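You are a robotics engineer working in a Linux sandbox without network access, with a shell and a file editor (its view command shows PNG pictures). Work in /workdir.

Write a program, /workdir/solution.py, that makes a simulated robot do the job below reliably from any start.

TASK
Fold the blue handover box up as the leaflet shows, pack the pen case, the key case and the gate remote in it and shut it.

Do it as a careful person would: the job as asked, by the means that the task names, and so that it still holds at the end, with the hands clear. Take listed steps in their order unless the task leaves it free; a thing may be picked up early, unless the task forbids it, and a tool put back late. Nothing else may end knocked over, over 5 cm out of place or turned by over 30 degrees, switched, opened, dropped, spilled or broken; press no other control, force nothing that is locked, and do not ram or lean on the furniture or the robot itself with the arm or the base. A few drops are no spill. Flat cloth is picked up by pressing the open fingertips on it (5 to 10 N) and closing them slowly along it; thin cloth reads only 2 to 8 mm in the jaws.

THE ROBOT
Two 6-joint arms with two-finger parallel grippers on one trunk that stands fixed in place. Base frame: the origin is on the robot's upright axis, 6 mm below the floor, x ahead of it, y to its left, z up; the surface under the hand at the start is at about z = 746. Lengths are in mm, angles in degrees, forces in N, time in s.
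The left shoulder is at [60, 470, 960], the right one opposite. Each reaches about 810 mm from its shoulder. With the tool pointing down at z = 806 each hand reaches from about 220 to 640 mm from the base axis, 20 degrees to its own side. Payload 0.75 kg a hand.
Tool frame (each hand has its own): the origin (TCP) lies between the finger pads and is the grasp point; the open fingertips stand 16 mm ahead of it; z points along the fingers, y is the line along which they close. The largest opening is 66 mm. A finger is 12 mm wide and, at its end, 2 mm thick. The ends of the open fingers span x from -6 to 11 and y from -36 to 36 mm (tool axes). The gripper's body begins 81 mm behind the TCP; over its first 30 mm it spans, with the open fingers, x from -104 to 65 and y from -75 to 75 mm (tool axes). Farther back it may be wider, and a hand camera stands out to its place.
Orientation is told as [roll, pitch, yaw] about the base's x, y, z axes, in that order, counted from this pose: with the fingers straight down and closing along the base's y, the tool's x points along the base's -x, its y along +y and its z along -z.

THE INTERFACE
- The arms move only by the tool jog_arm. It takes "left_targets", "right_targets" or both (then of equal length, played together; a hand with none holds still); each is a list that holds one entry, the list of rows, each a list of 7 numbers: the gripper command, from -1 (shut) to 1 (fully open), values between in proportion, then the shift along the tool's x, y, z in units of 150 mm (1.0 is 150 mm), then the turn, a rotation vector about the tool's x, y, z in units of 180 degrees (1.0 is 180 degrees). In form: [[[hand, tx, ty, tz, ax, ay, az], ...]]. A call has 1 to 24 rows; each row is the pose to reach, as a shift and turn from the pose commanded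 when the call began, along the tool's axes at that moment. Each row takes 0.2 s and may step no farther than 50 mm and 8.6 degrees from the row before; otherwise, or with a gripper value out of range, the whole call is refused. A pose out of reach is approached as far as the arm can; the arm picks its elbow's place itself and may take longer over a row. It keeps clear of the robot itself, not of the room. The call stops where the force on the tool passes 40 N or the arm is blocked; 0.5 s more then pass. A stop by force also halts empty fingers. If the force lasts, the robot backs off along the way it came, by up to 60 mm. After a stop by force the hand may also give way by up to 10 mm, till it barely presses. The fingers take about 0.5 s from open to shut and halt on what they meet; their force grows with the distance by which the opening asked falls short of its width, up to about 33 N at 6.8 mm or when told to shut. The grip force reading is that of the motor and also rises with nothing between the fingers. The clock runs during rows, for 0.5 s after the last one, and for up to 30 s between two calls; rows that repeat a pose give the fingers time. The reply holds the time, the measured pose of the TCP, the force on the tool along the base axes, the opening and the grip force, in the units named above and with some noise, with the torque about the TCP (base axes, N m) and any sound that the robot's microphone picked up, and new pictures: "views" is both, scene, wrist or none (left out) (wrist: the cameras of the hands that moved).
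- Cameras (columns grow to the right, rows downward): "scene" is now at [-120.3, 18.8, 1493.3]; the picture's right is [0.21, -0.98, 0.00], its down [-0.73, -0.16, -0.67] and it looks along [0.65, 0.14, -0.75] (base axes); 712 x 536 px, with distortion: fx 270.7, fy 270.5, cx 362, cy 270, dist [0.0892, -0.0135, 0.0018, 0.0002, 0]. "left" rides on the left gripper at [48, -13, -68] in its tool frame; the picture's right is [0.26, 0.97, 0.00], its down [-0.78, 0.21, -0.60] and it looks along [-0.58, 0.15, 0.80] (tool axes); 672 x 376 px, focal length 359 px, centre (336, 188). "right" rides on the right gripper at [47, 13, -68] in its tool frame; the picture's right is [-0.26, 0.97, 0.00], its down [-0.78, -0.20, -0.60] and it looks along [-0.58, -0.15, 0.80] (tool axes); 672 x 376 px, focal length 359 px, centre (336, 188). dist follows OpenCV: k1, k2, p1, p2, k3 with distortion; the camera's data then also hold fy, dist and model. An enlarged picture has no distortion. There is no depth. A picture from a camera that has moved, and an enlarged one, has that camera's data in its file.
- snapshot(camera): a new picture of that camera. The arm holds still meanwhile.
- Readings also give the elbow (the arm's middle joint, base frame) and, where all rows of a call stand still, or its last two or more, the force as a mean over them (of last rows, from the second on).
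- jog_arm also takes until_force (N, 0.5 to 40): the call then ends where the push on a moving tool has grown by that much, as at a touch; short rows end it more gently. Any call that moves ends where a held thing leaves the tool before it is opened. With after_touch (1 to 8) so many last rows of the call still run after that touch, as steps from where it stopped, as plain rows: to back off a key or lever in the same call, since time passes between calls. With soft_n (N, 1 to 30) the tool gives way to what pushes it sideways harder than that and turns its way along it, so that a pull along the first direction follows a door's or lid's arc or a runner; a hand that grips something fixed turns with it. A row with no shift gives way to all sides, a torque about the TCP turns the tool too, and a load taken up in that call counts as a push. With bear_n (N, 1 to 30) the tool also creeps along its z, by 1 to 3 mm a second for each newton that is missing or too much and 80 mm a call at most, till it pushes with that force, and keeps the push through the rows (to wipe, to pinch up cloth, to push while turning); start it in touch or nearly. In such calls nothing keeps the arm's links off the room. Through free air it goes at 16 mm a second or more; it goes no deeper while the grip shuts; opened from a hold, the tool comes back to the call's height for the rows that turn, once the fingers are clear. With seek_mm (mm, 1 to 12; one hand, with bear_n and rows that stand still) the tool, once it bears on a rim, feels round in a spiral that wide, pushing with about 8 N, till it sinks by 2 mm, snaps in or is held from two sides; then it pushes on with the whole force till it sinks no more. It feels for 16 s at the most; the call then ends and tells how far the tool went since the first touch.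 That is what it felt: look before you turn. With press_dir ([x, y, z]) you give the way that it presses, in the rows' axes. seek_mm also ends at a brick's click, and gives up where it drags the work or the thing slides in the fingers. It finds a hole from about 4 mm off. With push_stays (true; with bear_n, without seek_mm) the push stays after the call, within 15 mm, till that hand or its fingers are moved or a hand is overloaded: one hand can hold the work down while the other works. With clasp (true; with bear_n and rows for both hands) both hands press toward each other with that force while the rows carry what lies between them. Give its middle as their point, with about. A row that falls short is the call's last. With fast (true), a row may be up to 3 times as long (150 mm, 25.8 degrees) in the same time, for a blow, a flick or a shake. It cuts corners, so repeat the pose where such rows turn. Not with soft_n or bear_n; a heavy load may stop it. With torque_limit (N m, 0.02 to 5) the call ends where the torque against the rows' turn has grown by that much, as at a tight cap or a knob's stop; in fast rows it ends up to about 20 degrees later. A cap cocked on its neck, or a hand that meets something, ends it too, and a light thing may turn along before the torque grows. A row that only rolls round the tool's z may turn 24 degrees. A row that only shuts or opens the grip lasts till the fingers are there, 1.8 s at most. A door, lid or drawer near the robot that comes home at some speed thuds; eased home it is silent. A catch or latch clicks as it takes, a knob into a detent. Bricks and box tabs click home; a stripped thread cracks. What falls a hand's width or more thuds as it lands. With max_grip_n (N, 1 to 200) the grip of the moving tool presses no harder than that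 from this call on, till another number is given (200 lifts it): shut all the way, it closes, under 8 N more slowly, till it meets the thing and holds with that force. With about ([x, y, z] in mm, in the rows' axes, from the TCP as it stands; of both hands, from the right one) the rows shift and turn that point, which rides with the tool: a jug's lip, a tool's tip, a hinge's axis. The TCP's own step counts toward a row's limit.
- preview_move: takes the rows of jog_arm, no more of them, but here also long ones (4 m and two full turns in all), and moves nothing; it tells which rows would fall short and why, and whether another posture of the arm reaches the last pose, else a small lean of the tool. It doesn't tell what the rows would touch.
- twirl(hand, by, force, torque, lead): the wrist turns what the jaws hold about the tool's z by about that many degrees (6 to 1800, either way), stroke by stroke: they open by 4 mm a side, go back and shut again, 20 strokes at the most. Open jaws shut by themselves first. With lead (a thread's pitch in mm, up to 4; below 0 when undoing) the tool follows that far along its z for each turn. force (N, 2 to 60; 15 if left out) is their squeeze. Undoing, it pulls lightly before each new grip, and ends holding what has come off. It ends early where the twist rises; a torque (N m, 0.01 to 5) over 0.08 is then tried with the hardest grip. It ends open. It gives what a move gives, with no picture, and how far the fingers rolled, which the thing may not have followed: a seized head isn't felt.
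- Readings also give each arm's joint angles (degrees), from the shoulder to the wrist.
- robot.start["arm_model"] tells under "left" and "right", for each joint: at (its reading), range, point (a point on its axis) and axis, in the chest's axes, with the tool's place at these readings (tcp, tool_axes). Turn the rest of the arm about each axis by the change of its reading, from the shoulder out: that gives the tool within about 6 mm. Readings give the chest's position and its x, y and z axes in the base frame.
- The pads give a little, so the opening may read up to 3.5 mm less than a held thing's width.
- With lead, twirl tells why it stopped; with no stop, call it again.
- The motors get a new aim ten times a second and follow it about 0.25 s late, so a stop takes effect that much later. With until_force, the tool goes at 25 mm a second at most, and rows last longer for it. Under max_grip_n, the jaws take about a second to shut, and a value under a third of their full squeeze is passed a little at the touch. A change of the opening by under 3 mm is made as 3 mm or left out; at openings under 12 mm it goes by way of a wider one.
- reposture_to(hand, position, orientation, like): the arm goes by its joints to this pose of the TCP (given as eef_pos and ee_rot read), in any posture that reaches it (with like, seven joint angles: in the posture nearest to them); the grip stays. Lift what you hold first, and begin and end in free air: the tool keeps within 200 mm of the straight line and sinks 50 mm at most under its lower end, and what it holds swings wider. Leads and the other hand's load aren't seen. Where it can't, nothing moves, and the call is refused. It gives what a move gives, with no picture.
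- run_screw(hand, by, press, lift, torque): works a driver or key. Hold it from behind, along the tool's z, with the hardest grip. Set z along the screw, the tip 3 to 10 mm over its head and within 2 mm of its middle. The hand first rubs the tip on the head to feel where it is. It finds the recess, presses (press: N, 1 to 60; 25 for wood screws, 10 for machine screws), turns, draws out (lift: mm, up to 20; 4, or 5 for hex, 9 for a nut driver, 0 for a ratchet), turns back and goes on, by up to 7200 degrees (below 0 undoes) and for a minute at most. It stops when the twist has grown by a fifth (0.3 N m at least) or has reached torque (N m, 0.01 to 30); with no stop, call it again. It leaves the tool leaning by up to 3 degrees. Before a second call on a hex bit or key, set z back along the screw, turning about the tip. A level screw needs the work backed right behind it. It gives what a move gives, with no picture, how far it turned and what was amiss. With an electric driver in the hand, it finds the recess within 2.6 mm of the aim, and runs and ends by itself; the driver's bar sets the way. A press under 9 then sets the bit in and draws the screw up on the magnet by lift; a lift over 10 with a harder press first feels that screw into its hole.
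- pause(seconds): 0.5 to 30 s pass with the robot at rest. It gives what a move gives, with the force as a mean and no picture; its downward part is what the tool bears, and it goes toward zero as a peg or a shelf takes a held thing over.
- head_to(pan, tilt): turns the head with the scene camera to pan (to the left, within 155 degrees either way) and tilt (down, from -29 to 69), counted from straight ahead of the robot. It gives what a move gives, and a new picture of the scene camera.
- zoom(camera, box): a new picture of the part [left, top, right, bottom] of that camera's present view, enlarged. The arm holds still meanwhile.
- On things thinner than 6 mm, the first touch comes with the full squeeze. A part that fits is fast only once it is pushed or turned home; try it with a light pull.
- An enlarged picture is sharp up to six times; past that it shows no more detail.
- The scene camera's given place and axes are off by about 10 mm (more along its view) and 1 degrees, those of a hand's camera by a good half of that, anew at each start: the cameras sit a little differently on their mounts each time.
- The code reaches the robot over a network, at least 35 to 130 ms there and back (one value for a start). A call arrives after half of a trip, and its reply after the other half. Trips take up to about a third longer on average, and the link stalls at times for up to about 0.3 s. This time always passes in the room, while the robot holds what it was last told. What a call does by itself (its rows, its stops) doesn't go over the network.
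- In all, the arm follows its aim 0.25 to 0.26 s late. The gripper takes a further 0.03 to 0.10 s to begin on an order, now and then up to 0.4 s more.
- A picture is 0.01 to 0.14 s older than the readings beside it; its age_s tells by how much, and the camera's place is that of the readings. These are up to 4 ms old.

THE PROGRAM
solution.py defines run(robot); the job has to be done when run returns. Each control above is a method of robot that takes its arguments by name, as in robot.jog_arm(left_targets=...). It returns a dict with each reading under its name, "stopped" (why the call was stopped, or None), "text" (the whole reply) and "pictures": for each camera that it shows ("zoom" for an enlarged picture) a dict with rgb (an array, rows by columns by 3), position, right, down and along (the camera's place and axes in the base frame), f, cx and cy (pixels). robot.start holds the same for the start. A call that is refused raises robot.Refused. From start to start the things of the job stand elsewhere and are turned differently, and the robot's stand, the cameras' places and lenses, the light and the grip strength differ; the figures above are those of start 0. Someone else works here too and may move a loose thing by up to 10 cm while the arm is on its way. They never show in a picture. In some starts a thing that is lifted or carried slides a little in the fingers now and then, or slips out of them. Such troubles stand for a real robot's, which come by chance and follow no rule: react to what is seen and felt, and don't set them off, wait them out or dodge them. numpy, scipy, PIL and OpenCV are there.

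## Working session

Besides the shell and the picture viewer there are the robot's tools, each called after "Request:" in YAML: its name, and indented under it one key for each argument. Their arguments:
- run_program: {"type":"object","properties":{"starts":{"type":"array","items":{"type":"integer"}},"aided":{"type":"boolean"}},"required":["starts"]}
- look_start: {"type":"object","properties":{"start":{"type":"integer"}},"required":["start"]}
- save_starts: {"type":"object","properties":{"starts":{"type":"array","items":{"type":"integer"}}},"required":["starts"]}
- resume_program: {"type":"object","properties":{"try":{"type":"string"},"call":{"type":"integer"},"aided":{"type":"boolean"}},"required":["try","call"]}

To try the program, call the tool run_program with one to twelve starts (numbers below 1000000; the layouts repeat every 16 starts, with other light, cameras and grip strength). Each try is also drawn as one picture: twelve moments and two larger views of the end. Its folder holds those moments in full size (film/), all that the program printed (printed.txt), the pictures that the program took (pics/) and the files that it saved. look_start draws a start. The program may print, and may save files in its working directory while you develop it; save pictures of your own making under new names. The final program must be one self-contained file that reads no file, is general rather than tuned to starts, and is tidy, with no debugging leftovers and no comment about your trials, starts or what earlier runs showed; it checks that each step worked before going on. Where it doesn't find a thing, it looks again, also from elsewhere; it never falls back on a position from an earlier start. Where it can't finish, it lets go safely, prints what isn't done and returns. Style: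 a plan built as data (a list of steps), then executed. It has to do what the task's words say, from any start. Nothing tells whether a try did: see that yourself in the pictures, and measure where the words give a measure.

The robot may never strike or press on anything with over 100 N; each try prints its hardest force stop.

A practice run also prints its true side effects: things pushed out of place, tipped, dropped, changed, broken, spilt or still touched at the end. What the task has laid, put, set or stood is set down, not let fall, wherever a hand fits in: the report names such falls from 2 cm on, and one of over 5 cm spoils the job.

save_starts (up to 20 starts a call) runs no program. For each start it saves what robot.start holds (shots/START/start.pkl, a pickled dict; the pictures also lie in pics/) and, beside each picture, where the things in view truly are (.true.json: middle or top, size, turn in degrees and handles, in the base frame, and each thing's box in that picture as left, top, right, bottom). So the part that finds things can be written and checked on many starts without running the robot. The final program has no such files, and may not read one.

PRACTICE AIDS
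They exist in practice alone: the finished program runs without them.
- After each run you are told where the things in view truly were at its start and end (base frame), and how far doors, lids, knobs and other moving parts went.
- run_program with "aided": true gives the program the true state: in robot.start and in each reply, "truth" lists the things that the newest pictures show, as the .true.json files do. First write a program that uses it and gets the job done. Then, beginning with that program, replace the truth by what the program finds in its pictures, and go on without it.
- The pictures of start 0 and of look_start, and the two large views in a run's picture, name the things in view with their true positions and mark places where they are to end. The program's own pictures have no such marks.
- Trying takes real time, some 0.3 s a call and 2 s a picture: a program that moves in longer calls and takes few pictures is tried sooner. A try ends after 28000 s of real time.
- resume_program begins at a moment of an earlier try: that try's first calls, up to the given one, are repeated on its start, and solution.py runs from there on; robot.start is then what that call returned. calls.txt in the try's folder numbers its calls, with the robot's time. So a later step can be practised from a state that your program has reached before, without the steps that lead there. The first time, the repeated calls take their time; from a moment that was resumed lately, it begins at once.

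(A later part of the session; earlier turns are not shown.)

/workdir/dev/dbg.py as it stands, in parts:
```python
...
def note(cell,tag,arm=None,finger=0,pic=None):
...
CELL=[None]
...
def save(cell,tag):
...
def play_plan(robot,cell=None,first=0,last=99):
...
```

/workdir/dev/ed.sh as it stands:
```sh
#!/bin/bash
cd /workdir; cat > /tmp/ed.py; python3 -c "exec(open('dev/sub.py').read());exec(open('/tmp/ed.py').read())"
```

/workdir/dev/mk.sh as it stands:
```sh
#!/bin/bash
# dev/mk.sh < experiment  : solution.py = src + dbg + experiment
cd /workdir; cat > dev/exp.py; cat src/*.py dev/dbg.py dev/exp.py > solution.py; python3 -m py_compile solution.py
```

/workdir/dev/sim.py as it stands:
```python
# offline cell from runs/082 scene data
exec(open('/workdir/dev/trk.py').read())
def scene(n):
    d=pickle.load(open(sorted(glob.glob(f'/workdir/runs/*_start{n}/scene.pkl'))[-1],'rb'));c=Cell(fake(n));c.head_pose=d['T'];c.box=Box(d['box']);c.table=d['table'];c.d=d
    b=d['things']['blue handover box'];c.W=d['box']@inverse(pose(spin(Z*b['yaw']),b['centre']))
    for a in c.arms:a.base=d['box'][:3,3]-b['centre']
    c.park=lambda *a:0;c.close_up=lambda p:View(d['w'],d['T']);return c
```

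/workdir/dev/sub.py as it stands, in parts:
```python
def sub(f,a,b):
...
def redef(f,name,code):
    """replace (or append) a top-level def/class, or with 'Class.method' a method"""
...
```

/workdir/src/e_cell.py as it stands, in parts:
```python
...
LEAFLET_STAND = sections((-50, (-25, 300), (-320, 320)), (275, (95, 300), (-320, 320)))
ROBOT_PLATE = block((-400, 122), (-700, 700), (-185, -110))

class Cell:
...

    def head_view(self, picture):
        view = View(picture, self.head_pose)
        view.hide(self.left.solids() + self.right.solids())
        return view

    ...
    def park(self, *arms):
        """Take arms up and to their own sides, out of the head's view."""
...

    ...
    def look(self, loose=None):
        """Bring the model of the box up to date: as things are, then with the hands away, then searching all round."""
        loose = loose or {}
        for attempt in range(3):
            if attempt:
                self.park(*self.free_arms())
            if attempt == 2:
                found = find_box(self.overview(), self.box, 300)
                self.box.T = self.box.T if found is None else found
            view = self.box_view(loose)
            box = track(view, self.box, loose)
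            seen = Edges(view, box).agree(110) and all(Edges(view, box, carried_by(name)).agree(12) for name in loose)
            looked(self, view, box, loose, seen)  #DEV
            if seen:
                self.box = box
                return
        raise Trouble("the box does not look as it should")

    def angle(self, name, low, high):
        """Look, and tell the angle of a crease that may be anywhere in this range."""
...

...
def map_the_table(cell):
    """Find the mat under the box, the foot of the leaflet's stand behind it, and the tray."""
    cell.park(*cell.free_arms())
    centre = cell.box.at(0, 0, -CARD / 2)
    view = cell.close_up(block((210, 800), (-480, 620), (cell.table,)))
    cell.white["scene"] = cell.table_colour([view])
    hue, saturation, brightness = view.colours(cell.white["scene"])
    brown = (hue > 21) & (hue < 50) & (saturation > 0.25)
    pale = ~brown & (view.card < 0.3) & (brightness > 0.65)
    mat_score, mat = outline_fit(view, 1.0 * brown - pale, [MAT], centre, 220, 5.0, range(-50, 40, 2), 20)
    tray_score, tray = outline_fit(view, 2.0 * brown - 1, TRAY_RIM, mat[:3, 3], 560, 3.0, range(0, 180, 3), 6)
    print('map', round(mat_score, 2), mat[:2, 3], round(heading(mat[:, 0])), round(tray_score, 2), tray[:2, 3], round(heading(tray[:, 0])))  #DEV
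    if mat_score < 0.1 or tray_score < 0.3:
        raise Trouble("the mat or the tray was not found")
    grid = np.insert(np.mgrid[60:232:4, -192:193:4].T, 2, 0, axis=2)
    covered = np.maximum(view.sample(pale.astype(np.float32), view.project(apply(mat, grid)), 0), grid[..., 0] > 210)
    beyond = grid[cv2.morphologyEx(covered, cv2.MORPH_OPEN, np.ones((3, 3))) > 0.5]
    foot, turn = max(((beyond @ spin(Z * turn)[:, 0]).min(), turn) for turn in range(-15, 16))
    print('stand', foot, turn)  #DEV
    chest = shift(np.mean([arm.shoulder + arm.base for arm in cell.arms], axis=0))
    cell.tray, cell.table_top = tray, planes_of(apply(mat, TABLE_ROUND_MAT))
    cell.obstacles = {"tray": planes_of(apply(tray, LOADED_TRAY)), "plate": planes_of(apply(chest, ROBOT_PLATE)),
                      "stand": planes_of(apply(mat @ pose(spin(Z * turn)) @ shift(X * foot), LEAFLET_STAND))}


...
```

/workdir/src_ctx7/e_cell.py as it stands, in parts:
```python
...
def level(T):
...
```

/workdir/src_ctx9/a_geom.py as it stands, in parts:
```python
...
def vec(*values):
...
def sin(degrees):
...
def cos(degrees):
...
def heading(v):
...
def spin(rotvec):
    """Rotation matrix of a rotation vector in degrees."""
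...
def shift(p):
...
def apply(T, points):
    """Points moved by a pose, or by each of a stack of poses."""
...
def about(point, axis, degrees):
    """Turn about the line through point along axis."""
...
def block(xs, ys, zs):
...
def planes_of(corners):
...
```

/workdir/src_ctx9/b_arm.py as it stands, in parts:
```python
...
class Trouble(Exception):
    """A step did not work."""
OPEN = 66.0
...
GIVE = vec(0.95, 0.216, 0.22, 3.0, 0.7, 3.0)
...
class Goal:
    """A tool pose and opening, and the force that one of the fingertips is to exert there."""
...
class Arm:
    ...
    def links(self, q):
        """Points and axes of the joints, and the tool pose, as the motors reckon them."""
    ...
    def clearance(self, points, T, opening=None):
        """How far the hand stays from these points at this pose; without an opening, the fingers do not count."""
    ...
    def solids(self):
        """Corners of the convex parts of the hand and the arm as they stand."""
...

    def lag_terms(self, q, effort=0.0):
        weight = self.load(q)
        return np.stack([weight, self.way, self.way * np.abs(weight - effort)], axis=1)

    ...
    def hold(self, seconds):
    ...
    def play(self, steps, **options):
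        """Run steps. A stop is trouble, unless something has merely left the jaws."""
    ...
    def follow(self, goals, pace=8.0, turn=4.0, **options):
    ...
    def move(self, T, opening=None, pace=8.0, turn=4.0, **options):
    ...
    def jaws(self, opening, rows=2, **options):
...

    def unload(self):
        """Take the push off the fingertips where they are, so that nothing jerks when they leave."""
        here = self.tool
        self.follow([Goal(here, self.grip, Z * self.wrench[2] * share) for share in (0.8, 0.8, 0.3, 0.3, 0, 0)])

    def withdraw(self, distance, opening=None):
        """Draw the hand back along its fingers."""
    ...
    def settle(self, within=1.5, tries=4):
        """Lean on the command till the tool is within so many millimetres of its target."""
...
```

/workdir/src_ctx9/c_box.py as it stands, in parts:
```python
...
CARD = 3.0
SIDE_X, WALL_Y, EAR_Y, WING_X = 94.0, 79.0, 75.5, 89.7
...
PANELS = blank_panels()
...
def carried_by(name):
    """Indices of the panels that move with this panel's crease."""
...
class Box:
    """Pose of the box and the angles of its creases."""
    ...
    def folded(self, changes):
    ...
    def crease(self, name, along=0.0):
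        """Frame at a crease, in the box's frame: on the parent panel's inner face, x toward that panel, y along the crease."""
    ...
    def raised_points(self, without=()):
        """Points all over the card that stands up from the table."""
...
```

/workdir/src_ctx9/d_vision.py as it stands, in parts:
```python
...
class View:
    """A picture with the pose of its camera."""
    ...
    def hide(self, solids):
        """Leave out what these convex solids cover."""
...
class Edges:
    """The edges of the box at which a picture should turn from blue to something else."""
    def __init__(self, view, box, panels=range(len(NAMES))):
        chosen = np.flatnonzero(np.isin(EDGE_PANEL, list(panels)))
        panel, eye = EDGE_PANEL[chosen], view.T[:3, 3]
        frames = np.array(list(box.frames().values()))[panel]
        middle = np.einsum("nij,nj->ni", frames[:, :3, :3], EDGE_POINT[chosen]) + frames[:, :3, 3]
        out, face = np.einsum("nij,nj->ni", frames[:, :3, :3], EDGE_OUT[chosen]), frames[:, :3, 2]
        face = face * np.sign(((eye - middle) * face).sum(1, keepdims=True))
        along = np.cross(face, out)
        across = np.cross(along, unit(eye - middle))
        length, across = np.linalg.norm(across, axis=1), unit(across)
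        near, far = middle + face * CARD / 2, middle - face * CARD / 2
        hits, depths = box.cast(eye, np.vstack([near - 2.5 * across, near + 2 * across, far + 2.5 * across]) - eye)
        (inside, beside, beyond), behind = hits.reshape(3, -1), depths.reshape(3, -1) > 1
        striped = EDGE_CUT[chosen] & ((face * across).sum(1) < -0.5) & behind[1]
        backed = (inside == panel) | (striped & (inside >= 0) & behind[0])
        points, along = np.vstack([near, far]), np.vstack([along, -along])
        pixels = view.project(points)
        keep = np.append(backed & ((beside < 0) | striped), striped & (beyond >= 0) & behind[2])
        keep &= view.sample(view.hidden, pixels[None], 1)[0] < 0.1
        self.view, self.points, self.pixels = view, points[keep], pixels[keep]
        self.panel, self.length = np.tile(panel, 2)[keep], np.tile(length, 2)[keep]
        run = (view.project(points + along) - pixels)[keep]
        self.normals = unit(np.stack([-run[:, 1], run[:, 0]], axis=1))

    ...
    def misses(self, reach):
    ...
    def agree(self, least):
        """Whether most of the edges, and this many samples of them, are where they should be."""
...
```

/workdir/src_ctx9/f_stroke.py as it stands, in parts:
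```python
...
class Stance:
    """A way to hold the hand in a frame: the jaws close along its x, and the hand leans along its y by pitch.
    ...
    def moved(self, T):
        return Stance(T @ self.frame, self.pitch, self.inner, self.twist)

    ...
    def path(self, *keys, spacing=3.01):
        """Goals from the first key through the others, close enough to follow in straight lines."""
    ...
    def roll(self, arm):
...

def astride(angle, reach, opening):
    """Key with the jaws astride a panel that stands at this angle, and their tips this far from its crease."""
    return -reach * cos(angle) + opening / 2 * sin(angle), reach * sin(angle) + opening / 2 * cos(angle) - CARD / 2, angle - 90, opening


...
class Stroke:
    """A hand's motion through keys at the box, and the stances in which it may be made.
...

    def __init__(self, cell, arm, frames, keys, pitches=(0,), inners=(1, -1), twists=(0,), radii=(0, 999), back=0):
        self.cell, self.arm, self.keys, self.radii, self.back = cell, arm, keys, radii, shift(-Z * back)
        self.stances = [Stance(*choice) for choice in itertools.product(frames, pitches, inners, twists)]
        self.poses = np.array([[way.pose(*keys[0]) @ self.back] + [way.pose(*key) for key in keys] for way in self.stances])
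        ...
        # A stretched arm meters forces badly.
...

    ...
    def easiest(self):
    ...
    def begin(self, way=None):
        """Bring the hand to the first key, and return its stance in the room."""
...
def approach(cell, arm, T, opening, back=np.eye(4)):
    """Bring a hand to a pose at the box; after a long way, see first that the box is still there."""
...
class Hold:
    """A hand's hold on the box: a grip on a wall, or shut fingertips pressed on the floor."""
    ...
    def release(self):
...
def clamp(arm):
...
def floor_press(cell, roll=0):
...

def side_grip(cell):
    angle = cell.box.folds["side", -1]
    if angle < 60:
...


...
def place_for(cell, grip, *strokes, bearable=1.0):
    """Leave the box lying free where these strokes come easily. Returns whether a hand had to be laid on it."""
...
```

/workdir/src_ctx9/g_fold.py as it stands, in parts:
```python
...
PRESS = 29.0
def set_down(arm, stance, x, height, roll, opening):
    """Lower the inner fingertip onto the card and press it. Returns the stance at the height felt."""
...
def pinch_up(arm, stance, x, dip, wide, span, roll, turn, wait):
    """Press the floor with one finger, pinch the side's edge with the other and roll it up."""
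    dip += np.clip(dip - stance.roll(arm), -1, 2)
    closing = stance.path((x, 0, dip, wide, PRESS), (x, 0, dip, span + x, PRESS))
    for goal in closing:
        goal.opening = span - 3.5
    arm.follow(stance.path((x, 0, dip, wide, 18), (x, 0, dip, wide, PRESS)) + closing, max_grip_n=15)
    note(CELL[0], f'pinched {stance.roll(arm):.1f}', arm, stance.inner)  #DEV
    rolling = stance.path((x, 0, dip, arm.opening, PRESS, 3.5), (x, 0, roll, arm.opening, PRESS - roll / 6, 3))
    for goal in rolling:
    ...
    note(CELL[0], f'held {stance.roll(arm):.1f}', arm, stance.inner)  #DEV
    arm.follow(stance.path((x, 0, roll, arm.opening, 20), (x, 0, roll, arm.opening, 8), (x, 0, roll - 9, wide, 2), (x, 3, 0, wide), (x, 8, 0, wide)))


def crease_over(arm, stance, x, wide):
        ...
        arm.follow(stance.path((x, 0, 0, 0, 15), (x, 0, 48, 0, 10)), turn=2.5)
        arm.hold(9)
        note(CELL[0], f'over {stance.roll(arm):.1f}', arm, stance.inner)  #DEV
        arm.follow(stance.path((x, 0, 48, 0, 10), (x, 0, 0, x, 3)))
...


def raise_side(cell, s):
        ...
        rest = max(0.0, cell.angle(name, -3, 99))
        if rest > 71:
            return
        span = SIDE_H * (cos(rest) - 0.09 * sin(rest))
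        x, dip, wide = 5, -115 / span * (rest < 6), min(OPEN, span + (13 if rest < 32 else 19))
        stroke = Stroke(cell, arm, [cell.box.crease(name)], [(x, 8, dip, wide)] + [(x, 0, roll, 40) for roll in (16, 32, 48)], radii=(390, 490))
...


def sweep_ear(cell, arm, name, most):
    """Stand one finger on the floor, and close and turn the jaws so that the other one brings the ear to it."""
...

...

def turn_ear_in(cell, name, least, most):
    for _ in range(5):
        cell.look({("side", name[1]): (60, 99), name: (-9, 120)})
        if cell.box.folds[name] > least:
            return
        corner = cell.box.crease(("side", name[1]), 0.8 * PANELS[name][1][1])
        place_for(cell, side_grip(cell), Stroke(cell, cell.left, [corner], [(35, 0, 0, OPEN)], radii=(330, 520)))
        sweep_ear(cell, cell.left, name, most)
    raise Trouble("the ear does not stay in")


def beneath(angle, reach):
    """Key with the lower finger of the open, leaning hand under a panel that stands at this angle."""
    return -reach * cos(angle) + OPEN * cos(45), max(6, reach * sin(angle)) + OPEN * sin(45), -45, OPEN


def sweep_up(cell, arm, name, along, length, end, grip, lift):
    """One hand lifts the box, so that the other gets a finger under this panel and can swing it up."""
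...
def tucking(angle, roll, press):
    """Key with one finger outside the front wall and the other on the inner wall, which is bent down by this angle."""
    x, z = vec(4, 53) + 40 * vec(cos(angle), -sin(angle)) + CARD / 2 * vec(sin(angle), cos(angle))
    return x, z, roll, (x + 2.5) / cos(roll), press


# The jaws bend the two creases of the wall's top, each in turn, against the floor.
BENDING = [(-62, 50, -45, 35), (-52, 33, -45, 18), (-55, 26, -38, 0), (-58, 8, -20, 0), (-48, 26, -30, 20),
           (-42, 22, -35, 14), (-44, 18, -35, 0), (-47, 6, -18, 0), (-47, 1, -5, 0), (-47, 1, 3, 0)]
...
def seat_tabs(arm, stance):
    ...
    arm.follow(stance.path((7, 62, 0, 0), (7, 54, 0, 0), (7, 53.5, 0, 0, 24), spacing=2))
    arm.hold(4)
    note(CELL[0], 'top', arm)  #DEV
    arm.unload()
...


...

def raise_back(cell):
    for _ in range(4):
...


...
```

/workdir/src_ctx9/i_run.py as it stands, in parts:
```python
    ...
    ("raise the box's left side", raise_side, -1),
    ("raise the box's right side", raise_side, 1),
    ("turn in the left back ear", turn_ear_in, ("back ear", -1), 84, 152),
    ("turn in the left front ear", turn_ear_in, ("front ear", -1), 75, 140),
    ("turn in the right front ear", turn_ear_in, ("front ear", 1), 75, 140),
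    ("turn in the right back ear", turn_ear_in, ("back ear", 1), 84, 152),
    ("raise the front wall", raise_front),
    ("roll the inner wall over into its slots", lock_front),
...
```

View /workdir/pics/m.png

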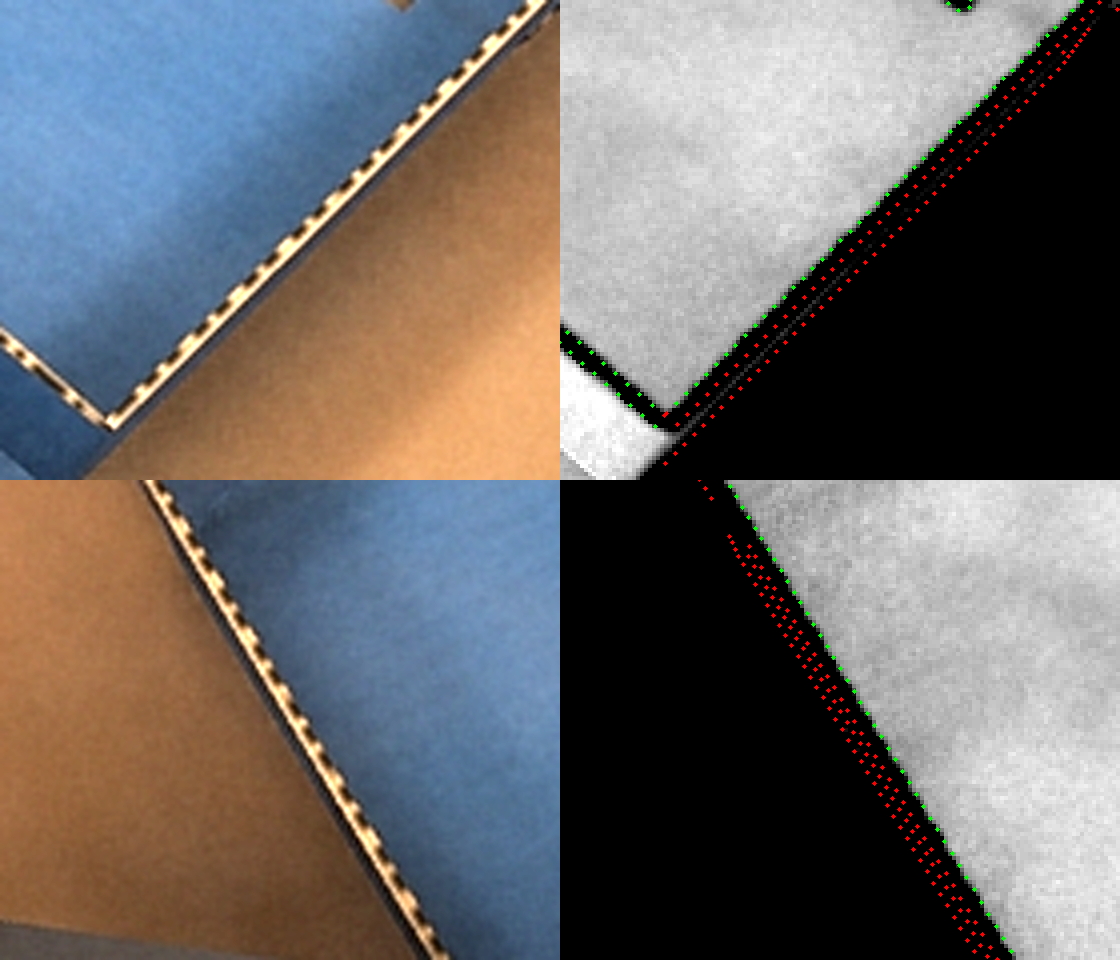

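```bash
cd /workdir && bash dev/ed.sh <<'E'
sub('d_vision.py','near - 2.5 * across','near - 5 * across')
redef('d_vision.py','Edges.agree','''    def agree(self, least, share=0.5):
        """Whether this share of the edges, and this many samples of them, are where they should be."""
        return (np.abs(self.misses(3)) < 1.8).sum() >= max(least, share * len(self.points))
''')
sub('e_cell.py','ROBOT_PLATE = block((-400, 122), (-700, 700), (-185, -110))','ROBOT_PLATE = block((-80, 122), (-600, 600), (-185, -110))')
sub('e_cell.py','''    def head_view(self, picture):
        view = View(picture, self.head_pose)
        view.hide(self.left.solids() + self.right.solids())
''','''    def plate(self):
        return ROBOT_PLATE + np.mean([arm.shoulder + arm.base for arm in self.arms], axis=0)

    def head_view(self, picture):
        view = View(picture, self.head_pose)
        view.hide(self.left.solids() + self.right.solids() + [self.plate()])
''')
sub('e_cell.py','''    chest = shift(np.mean([arm.shoulder + arm.base for arm in cell.arms], axis=0))
''','')
sub('e_cell.py','planes_of(apply(chest, ROBOT_PLATE))','planes_of(cell.plate())')
sub('e_cell.py','''all(Edges(view, box, carried_by(name)).agree(12) for name in loose)''','''all(Edges(view, box, carried_by(name)).agree(0 if attempt else 12, 0.3) for name in loose)''')
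sub('b_arm.py','''    def unload(self):''','''    def ease(self, *shares):
        """Lessen the push without moving."""
        self.play([(self.aim, self.grip, self.wrench * share) for share in shares])

    def unload(self):''')
sub('b_arm.py','''        here = self.tool
        self.follow([Goal(here, self.grip, Z * self.wrench[2] * share)''','''        if self.wrench[2] < -18:
            self.ease(0.8, 0.65)
        here = self.tool
        self.follow([Goal(here, self.grip, Z * self.wrench[2] * share)''')
sub('b_arm.py','''    def lag_terms(self''','''    def compliance(self, way):
        """Millimetres by which the tool gives in this direction under one newton."""
        points, axes, T = self.links(self.aim)
        return np.radians(GIVE) @ (np.cross(axes, T[:3, 3] - points) @ way) ** 2 / 1000

    def lag_terms(self''')
sub('f_stroke.py','return Stance(T @ self.frame,','return type(self)(T @ self.frame,')
sub('f_stroke.py','''def astride(''','''class Pivot(Stance):
    """A stance with the hand upright, in which a key's roll turns it about the inner fingertip instead."""

    def pose(self, x, z, roll, opening, *forces):
        return Stance(self.frame @ pose(spin(Z * roll)), inner=self.inner).pose(x, z, 4, opening)


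def astride(''')
sub('f_stroke.py','radii=(0, 999), back=0):','radii=(0, 999), back=0, kind=Stance):')
sub('f_stroke.py','[Stance(*choice) for','[kind(*choice) for')
redef('f_stroke.py','side_grip','''def side_grip(cell, s=-1):
    """A grip that also sets the side upright."""
    if cell.box.folds["side", s] < 60:
        return floor_press(cell)
    keys = [(15, 70, 0, 44), (16, 23, 0, 44), astride(94, 23, 44)]
    return Stroke(cell, cell.left, [cell.box.crease(("side", s), -10)], keys, s * vec(20, 8, 32, 42))
''')
redef('f_stroke.py','clamp','''def clamp(arm, most=12):
    arm.jaws(0, 4, max_grip_n=200)
    note(CELL[0], 'clamp', arm)  #DEV
    if not 1 < arm.opening < most:
        raise Trouble(f"the {arm.side} hand missed the card")
''')
sub('g_fold.py','''    dip += np.clip(dip - stance.roll(arm), -1, 2)
    closing = stance.path((x, 0, dip, wide, PRESS), (x, 0, dip, span + x, PRESS))''','''    lean = dip
    for _ in range(2 if dip else 1):
        arm.follow(stance.path(*[(x, 0, lean, wide, PRESS)] * 3))
        lean += np.clip(dip - stance.roll(arm), -1.2, 2)
        print('   dip', round(stance.roll(arm), 1), round(lean, 1), end='')  #DEV
    closing = stance.path((x, 0, lean, wide, PRESS), (x, 0, lean, span + x, PRESS))''')
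sub('g_fold.py','arm.follow(stance.path((x, 0, dip, wide, 18), (x, 0, dip, wide, PRESS)) + closing, max_grip_n=15)','arm.follow(closing, max_grip_n=15)')
sub('g_fold.py','rolling = stance.path((x, 0, dip,','rolling = stance.path((x, 0, lean,')
sub('g_fold.py','''    arm.follow(stance.path((x, 0, roll, arm.opening, 20), (x, 0, roll, arm.opening, 8),''','''    arm.ease(0.7, 0.45)
    arm.follow(stance.path((x, 0, roll, arm.opening, 8),''')
sub('g_fold.py','-115 / span','-125 / span')
sub('g_fold.py','arm.hold(9)\n        note(CELL[0], f\'over','arm.hold(4)\n        note(CELL[0], f\'over')
sub('g_fold.py','if rest > 71:','if rest > 64:')
redef('g_fold.py','sweep_ear','''def overbend_side(cell, s):
    """Grip a raised side and bend it far over the floor, so that it will rest nearly upright."""
    name, arm = ("side", s), cell.left
    rest = cell.angle(name, 45, 99)
    keys = [astride(rest, 70, 36), astride(rest, 34, 36)]
    keys += [(*astride(angle, 34, 0), 0.18 * (angle - rest)) for angle in np.linspace(rest, 145, 7)]
    stroke = Stroke(cell, arm, [cell.box.crease(name)], keys)
    place_for(cell, side_grip(cell), stroke)
    stance = stroke.begin()
    arm.follow(stance.path(*keys[:2], spacing=6))
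    arm.settle(1)
    clamp(arm)
    arm.follow(stance.path(*keys[2:]))
    arm.hold(10)
    note(cell, f'overbent {stance.roll(arm):.1f}', arm, stance.inner)  #DEV
    arm.follow(stance.path(*keys[:3:-1], astride(88, 34, 0), spacing=6))
    arm.jaws(30, 3)
    arm.withdraw(45)
    if cell.angle(name, 45, 99) < 79:
        raise Trouble("the side leans out")


def ear_stroke(cell, name, most):
    """Stroke with one finger standing on the floor, while the other one closes and turns toward it and takes the ear along."""
    box, arm = Box(np.eye(4), cell.box.folds), cell.left
    rest, card, others = box.folds[name], box.raised_points(), box.raised_points(carried_by(name))
    hinge = vec(name[1] * SIDE_X, PANELS[name][1][1], CARD / 2)
    along, inward = -Y * np.sign(hinge[1]), -X * name[1]
    sense = np.cross(inward, along)[2]

    def frame(end, radius):
        return pose(spin(Z * heading(inward)), hinge + radius * (inward * sin(end) - along * cos(end)))

    def merit(plan):
        start, end, radius = plan
        stance = Pivot(frame(end, radius))
        room = min(7, arm.clearance(card, stance.pose(0, 0, sense * start, OPEN), OPEN))
        room += min(0, arm.clearance(others, stance.pose(0, 0, sense * end, 3), 3)) / 8
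        return min(end, rest + 95) + 12 * room + 0.3 * radius

    plans = itertools.product(rest + np.arange(0, 30, 7), range(most, 69, -10), (40, 45, 50))
    start, end, radius = max(((start, end, radius) for start, end, radius in plans
                              if 17 < radius * cos(end - rest) + OPEN * sin(start - rest) < 44), key=merit)
    print('  ear plan', round(start), end, radius, round(arm.clearance(card, Pivot(frame(end, radius)).pose(0, 0, sense * start, OPEN), OPEN), 1))  #DEV
    keys = [(0, 62, sense * start, OPEN), *np.linspace((0, 0, sense * start, OPEN, 18), (0, 0, sense * end, 3, 18), 5)]
    return Stroke(cell, arm, [frame(end, radius)], keys, radii=(330, 520), kind=Pivot)


def sweep_ear(stroke):
    arm, keys = stroke.arm, stroke.keys
    stance = set_down(arm, stroke.begin(), *keys[0])
    arm.follow(stance.path(*keys[1:], spacing=4), max_grip_n=200)
    arm.hold(8)
    note(CELL[0], 'swept', arm, stance.inner)  #DEV
    arm.follow(stance.path(*[(*key[:4], 8) for key in keys[:1:-1]], spacing=5), turn=6)
    arm.move(shift(Z * 65) @ arm.target, pace=12)
''')
redef('g_fold.py','turn_ear_in','''def turn_ear_in(cell, name, least, most):
    for count in range(6):
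        cell.look({("side", name[1]): (60, 99), name: (-9, 120)})
        if cell.box.folds[name] > least - max(0, count - 2):
            return
        stroke = ear_stroke(cell, name, most)
        place_for(cell, side_grip(cell), stroke)
        sweep_ear(stroke)
    raise Trouble("the ear does not stay in")


def straighten_side(cell, s):
    cell.look({("side", s): (60, 99)})
    place_for(cell, side_grip(cell), side_grip(cell, s))
    Hold(side_grip(cell, s)).release()
    cell.look({("side", s): (60, 99)})
''')
sub('g_fold.py','''    x, z = vec(4, 53) + 40 * vec(cos(angle), -sin(angle)) + CARD / 2 * vec(sin(angle), cos(angle))
    return x, z, roll, (x + 2.5) / cos(roll), press''','''    x, z = vec(3, 53) + 39 * vec(cos(angle), -sin(angle)) + CARD / 2 * vec(sin(angle), cos(angle))
    return x, z, roll, (x + 3) / cos(roll), press, 0''')
s=open('/workdir/src/g_fold.py').read();a=s.index('BENDING = [(-62');b=s.index('def raise_back')
s=s[:a]+'''BENDING = [[(-62, 50, -45, 35), (-52, 33, -45, 18), (-55, 26, -38, 0)], [(-58, 9, -22, 0)],
           [(-48, 26, -30, 20), (-42, 22, -35, 14)], [(-44, 18, -35, 0)], [(-47, 6, -18, 0), (-47, 1, -5, 0), (-47, 1, 3, 0)]]
UNBENDING = [(-45, 3, -15, 8), (-42, 20, -20, 22), (-50, 80, -25, 36), (-95, 85, -35, 10)]
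# One finger pushes the front wall upright, while the other takes the inner wall over and down.
ROLLING = [(-90, 46, -35, 10, 0, 0), (-66, 46, -35, 20, 0, 0), (-50, 56, -35, 40, 1, 2.5), (-32, 62, -38, 55, 2, 3),
           (-6, 63, -42, 62, 3, 3.5), (5, 64, -43, 42, 2, 4), (20, 70, -43, 46, 1, 4), (29, 70, -42, 50, 1, 4),
           (35, 69, -42, 54, 2, 4), (39, 52, -28, 50, 10, 1), tucking(20, -20, 10), tucking(35, -15, 9),
           tucking(55, -8, 7), tucking(75, -3, 5), tucking(88, 0, 4)]
FRONT_CREASES = {"front": (0, 99), "top": (30, 60), "inner": (-60, 135)}


def bend_top(cell, stroke):
    arm, stance, last = stroke.arm, stroke.begin(), stroke.keys[0]
    for keys in BENDING:
        arm.follow(stance.path(last, *keys, spacing=2.5), max_grip_n=200)
        last = keys[-1]
        note(cell, 'bent', arm, stance.inner)  #DEV
    arm.hold(9)
    note(cell, 'bent', arm, stance.inner)  #DEV
    arm.follow(stance.path(last, *UNBENDING, spacing=4))


def roll_over(arm, stance):
    """Follow the keys one by one, and correct the push by how far the fingertip lags or runs ahead."""
    extra = np.zeros(6)
    for last, key in zip(ROLLING, ROLLING[1:]):
        arm.follow(stance.path(last + extra, key + extra, spacing=2.5), max_grip_n=200)
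        note(CELL[0], f'rolled {key[0] - 79:.0f},{key[1] + 1.5:.0f} x{extra[5]:.1f}', arm, stance.inner)  #DEV
        extra[5] += np.clip(0.8 * (key[0] - stance.tip(arm)[0]) / arm.compliance(stance.frame[:3, 0]), -1.5, 1.5)


def seat_tabs(arm, stance):
    """Squeeze the doubled wall and work it down till its tabs click into the slots, then press its top level."""
    for _ in range(4):
        clamp(arm, 26)
        arm.hold(3)
        T, tip = arm.tool, arm.tip()
        for press in (8, 14, 20):
            arm.follow([Goal(about(tip, T[:3, 1], rock) @ T, 0, -Z * press) for rock in (0, 8, -8, 8, -8, 0)])
            note(CELL[0], f'rocked {press}', arm)  #DEV
        arm.unload()
        arm.jaws(22, 3)
        if arm.clicks:
            break
        arm.move(stance.pose(14.5, 18, 0, 22))
        arm.settle(2)
    arm.move(stance.pose(14.5, 64, 0, 22))
    arm.move(stance.pose(7, 62, 0, 0), 0)
    arm.settle(1)
    arm.follow(stance.path((7, 62, 0, 0), (7, 54, 0, 0), (7, 53.5, 0, 0, 24), spacing=2))
    arm.hold(4)
    note(CELL[0], 'top', arm)  #DEV
    arm.unload()
    arm.move(stance.pose(7, 70, 0, 0))


def lock_front(cell):
    """The left hand holds the floor down, while the right rolls the inner wall over the front ears."""
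    cell.look(FRONT_CREASES)
    arm, box, anchor = cell.right, cell.box, floor_press(cell, -30)
    entry = (*astride(box.folds["front"], 118, 45)[:2], -45, 45)
    bending = Stroke(cell, arm, [box.crease("front", along) for along in (-10, -45)], sum(BENDING, [entry]), (-25, -15, -33, -40))
    rolling = Stroke(cell, arm, [box.crease("front", along) for along in (-20, -33)], ROLLING, (-25, -15, -35, -42), (1,), (1, 1.35, 0.65))
    place_for(cell, side_grip(cell), anchor, bending, rolling)
    Hold(anchor).press(-26 * Z - 5 * cell.box.T[:3, 1])
    cell.look()
    if box.folds["front"] > 82:
        stance = rolling.stances[rolling.easiest()].moved(cell.box.T)
        approach(cell, arm, stance.pose(24, 66, 0, 36), 36)
        arm.move(stance.pose(24, 16, 0, 36))
    else:
        if box.folds["top"] + box.folds["inner"] < 35:
            bend_top(cell, bending)
            cell.look(FRONT_CREASES)
        save(cell, 'bent')  #DEV
        stance = rolling.begin()
        roll_over(arm, stance)
    seat_tabs(arm, stance)
    cell.park(arm)
    cell.hold.release()
    cell.look(FRONT_CREASES)
    if not arm.clicks or cell.box.folds["front"] < 82:
        raise Trouble("the front wall has not locked")
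    cell.box = cell.box.folded(dict.fromkeys([*FRONT_CREASES, *itertools.product(("side", "front ear"), (-1, 1))], 90))


'''+s[b:];open('/workdir/src/g_fold.py','w').write(s)
sub('i_run.py','''    ("raise the box's right side", raise_side, 1),
''','''    ("crease the left side well", overbend_side, -1),
    ("raise the box's right side", raise_side, 1),
    ("crease the right side well", overbend_side, 1),
''')
sub('i_run.py','("front ear", -1), 75, 140','("front ear", -1), 80, 146')
sub('i_run.py','("front ear", 1), 75, 140','("front ear", 1), 80, 146')
sub('i_run.py','''    ("raise the front wall", raise_front),''','''    ("set the right side upright again", straighten_side, 1),
    ("raise the front wall", raise_front),''')
E
bash dev/mk.sh <<'E'
@experiment
def run(robot): play_plan(robot)
E
cat dev/dry.sh; sed -n 1,200p dev/dry.py | head -90
```

```text
export OMP_NUM_THREADS=1; cd /workdir; (python3 dev/dry.py $1 > /tmp/d1.txt 2>&1 &  python3 dev/dry.py $2 > /tmp/d2.txt 2>&1; wait); cat /tmp/d1.txt /tmp/d2.txt | sed -E 's/plan [012]\.[0-9] \[[^]]*\] -?[0-9]+ \[[^]]*\];? ?//g; s/transfer -?[0-9]+ -?1 [012]\.[0-9]* right 0//' | grep -vE '^[0-9]+ [a-z_]+ [0-9]+s *$' | cut -c1-220
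# dry run of the plan with a perfect robot: python3 dev/dry.py N...
exec(open('/workdir/dev/sim.py').read())
import contextlib
servo_log=note=save=looked=sighted=lambda *a,**k:0
class Fake:
    class Refused(Exception):pass
    def __init__(s,c):s.c=c;s.n=0;s.clock=0;s.thick=2;s.rep=dict(c.robot.start);s.worst=99
    def out(s,**k):
        s.n+=1;r=dict(s.rep,stopped=None,text='');s.clock+=.6+k.get('seconds',0)
        for a in s.c.arms:
            rows=k.get(a.side+'_targets')
            if rows:
                s.clock+=.2*len(rows[0]);P=[np.eye(4)]+[small_pose(np.array(x[1:])*([150]*3+[180]*3)) for x in rows[0]]
                for A,B in zip(P,P[1:]):
                    m=pose_vector(inverse(A)@B)
                    if norm(m[:3])>50 or norm(m[3:])>8.6:print('   ROW TOO LONG',m)
                Q=a.angles(np.array([a.command@inverse(P[-1])@p for p in P]));mg=np.minimum(Q-JOINT_LOW,JOINT_HIGH-Q).min(0)
                if np.delete(mg,4).min()<-4.5 or (JOINT_HIGH-Q)[:,4].min()<-5:print('   LIMIT',a.side,mg.round())
                if np.abs(np.diff(Q,axis=0)).max()>30:print('   JUMP',a.side,np.abs(np.diff(Q,axis=0)).max(0).round())
                rm=min(s.c.room(np.vstack(a.hand_parts(a.true_pose(q),a.grip)[2:])) for q in Q)
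                if rm<5:print('   ROOM',a.side,round(rm))
            r[a.side+'_joint angles']=np.insert(a.signs*a.aim,2,0);r[a.side+'_eef_pos']=a.links(a.aim)[2][:3,3];r[a.side+'_opening']=max(a.grip,s.thick)
        return r
    jog_arm=pause=reposture_to=out
for n in map(int,sys.argv[1:]):
    c=CELL[0]=scene(n)
    with contextlib.redirect_stdout(None):map_the_table(c)
    del c.park;R=c.robot=c.left.robot=c.right.robot=Fake(c);c.park(*c.arms);c.check_box=lambda:0;seen={}
    SEQ={'side':[0,5,20,40,78],'front ear':[0,50,80],'back ear':[0,50,87],'front':[0,32,9,90],'back':[0,42],'wing':[0,75,90],'flap':[0,62]}
    def look(loose=None):
        for k in loose or ():
            s=SEQ.get(k if isinstance(k,str) else k[0]);i=seen[k]=seen.get(k,-1)+1
            if s and i<len(s):c.box=c.box.folded({k:s[i]})
    c.look=look
    where={it:sight_item(c,it,View(c.d['z'],c.head_pose),'scene',c.tray,100) for it in(PEN_CASE,KEY_CASE,REMOTE)}
    def sight_from_head(cell,it,T,span):return where.get(it,c.box.T@it.spot)
    def sight_from_hand(cell,arm,it,T,span):return where.pop(it)
    def clamp(arm):arm.jaws(0,4)
    print('#####',n,c.box.T[:2,3].round(),round(heading(c.box.T[:,0])),'tray',c.tray[:2,3].round())
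    for i,(what,step,*args) in list(enumerate(PLAN))[4:]:
        R.thick=36 if step is pack else 2;t=time.time();buf=io.StringIO()
        with contextlib.redirect_stdout(buf):
            for k in range(2):
                try:step(c,*args);break
                except Trouble as e:print('TROUBLE',e);let_go(c)
        L=[l.strip() for l in buf.getvalue().split('\n') if l.strip() and not l.startswith('  ear') and not(l.startswith('  stroke') and float(l.split()[-1])<1.5)]
        if L:print(i,step.__name__,f'{time.time()-t:.0f}s','; '.join(dict.fromkeys(L)))
    print('calls',R.n,'clock',round(R.clock))
```

```bash
cd /workdir && python3 - <<'E'
s=open('dev/dry.py').read()
s=s.replace("'side':[0,5,20,40,78]","'side':[0,5,20,40,74,74,85]").replace("'front':[0,32,9,90]","'front':[0,32,32,9,90],'top':[0,45],'inner':[0,20,135]").replace("[0,50,80]","[0,50,84]").replace("def clamp(arm):arm.jaws(0,4)","def clamp(arm,most=0):arm.jaws(0,4);arm.clicks=1").replace("and not l.startswith('  ear')","and not (l.startswith('  ear') and n!=0)")
open('dev/dry.py','w').write(s)
E
bash dev/dry.sh "0" "5"
```

```text
##### 0 [459. 181.] -7 tray [ 466. -174.]
4 raise_side 0s dip -2.5 -2.5   dip -2.5 -2.5  stroke left 0 1 0 0.2; dip 0.0 -0.0  stroke left 0 1 0 0.2
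6 raise_side 1s dip -2.5 -2.5   dip -2.5 -2.5  stroke left 0 -1 0 0.0; dip -0.0 0.0  stroke left 0 -1 0 0.0
8 turn_ear_in 0s ear plan 28 102 40 7.2; ear plan 71 142 45 8.1
9 turn_ear_in 0s ear plan 21 96 40 9.6; ear plan 71 146 40 10.9
10 turn_ear_in 1s ear plan 21 96 45 7.0; ear plan 71 146 45 8.5
11 turn_ear_in 0s ear plan 21 92 40 9.8; ear plan 71 142 40 10.6
18 fold_wing 1s ROOM left 0; 
calls 400 clock 1184
##### 5 [399. 270.] 8 tray [341. -96.]
4 raise_side 1s dip -2.5 -2.5   dip -2.5 -2.5  stroke left 0 1 0 0.3; dip -2.5 -2.5   dip -2.5 -2.5  stroke left 0 1 0 0.2; dip 0.0 -0.0  stroke left 0 1 0 0.2
6 raise_side 2s dip -2.5 -2.5   dip -2.5 -2.5  stroke left 0 -1 0 0.1; dip -2.5 -2.5   dip -2.5 -2.5  stroke left 0 -1 0 0.0; dip -0.0 0.0  stroke left 0 -1 0 0.0
21 pack 1s transfer -27 -1 2.9 left 11
22 pack 1s transfer -14 1 0.4 left 0
23 pack 1s transfer 40 -1 1.9 left 0
calls 397 clock 1168
```

```bash
cd /workdir && bash dev/ed.sh <<'E'
sub('g_fold.py','''        stance = Pivot(frame(end, radius))
        room = min(7, arm.clearance(card, stance.pose(0, 0, sense * start, OPEN), OPEN))
        room += min(0, arm.clearance(others, stance.pose(0, 0, sense * end, 3), 3)) / 8
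''','''        stances = [Pivot(frame(end, radius), inner=inner) for inner in (1, -1)]
        room = min(7, *[arm.clearance(card, stance.pose(0, 0, sense * start, OPEN), OPEN) for stance in stances])
        room += min(0, arm.clearance(others, stances[0].pose(0, 0, sense * end, 3), 3)) / 8
''')
E
bash dev/mk.sh <<'E'
@experiment
def run(robot): play_plan(robot)
E
bash dev/dry.sh "0" "" | grep ear
```

```text
8 turn_ear_in 0s ear plan 21 92 40 11.4; ear plan 71 142 40 8.2
9 turn_ear_in 0s ear plan 21 96 40 9.6; ear plan 71 146 45 6.6
10 turn_ear_in 2s ear plan 21 96 40 11.1; ear plan 71 146 45 8.5
11 turn_ear_in 0s ear plan 21 92 40 9.8; ear plan 71 142 40 10.6
```

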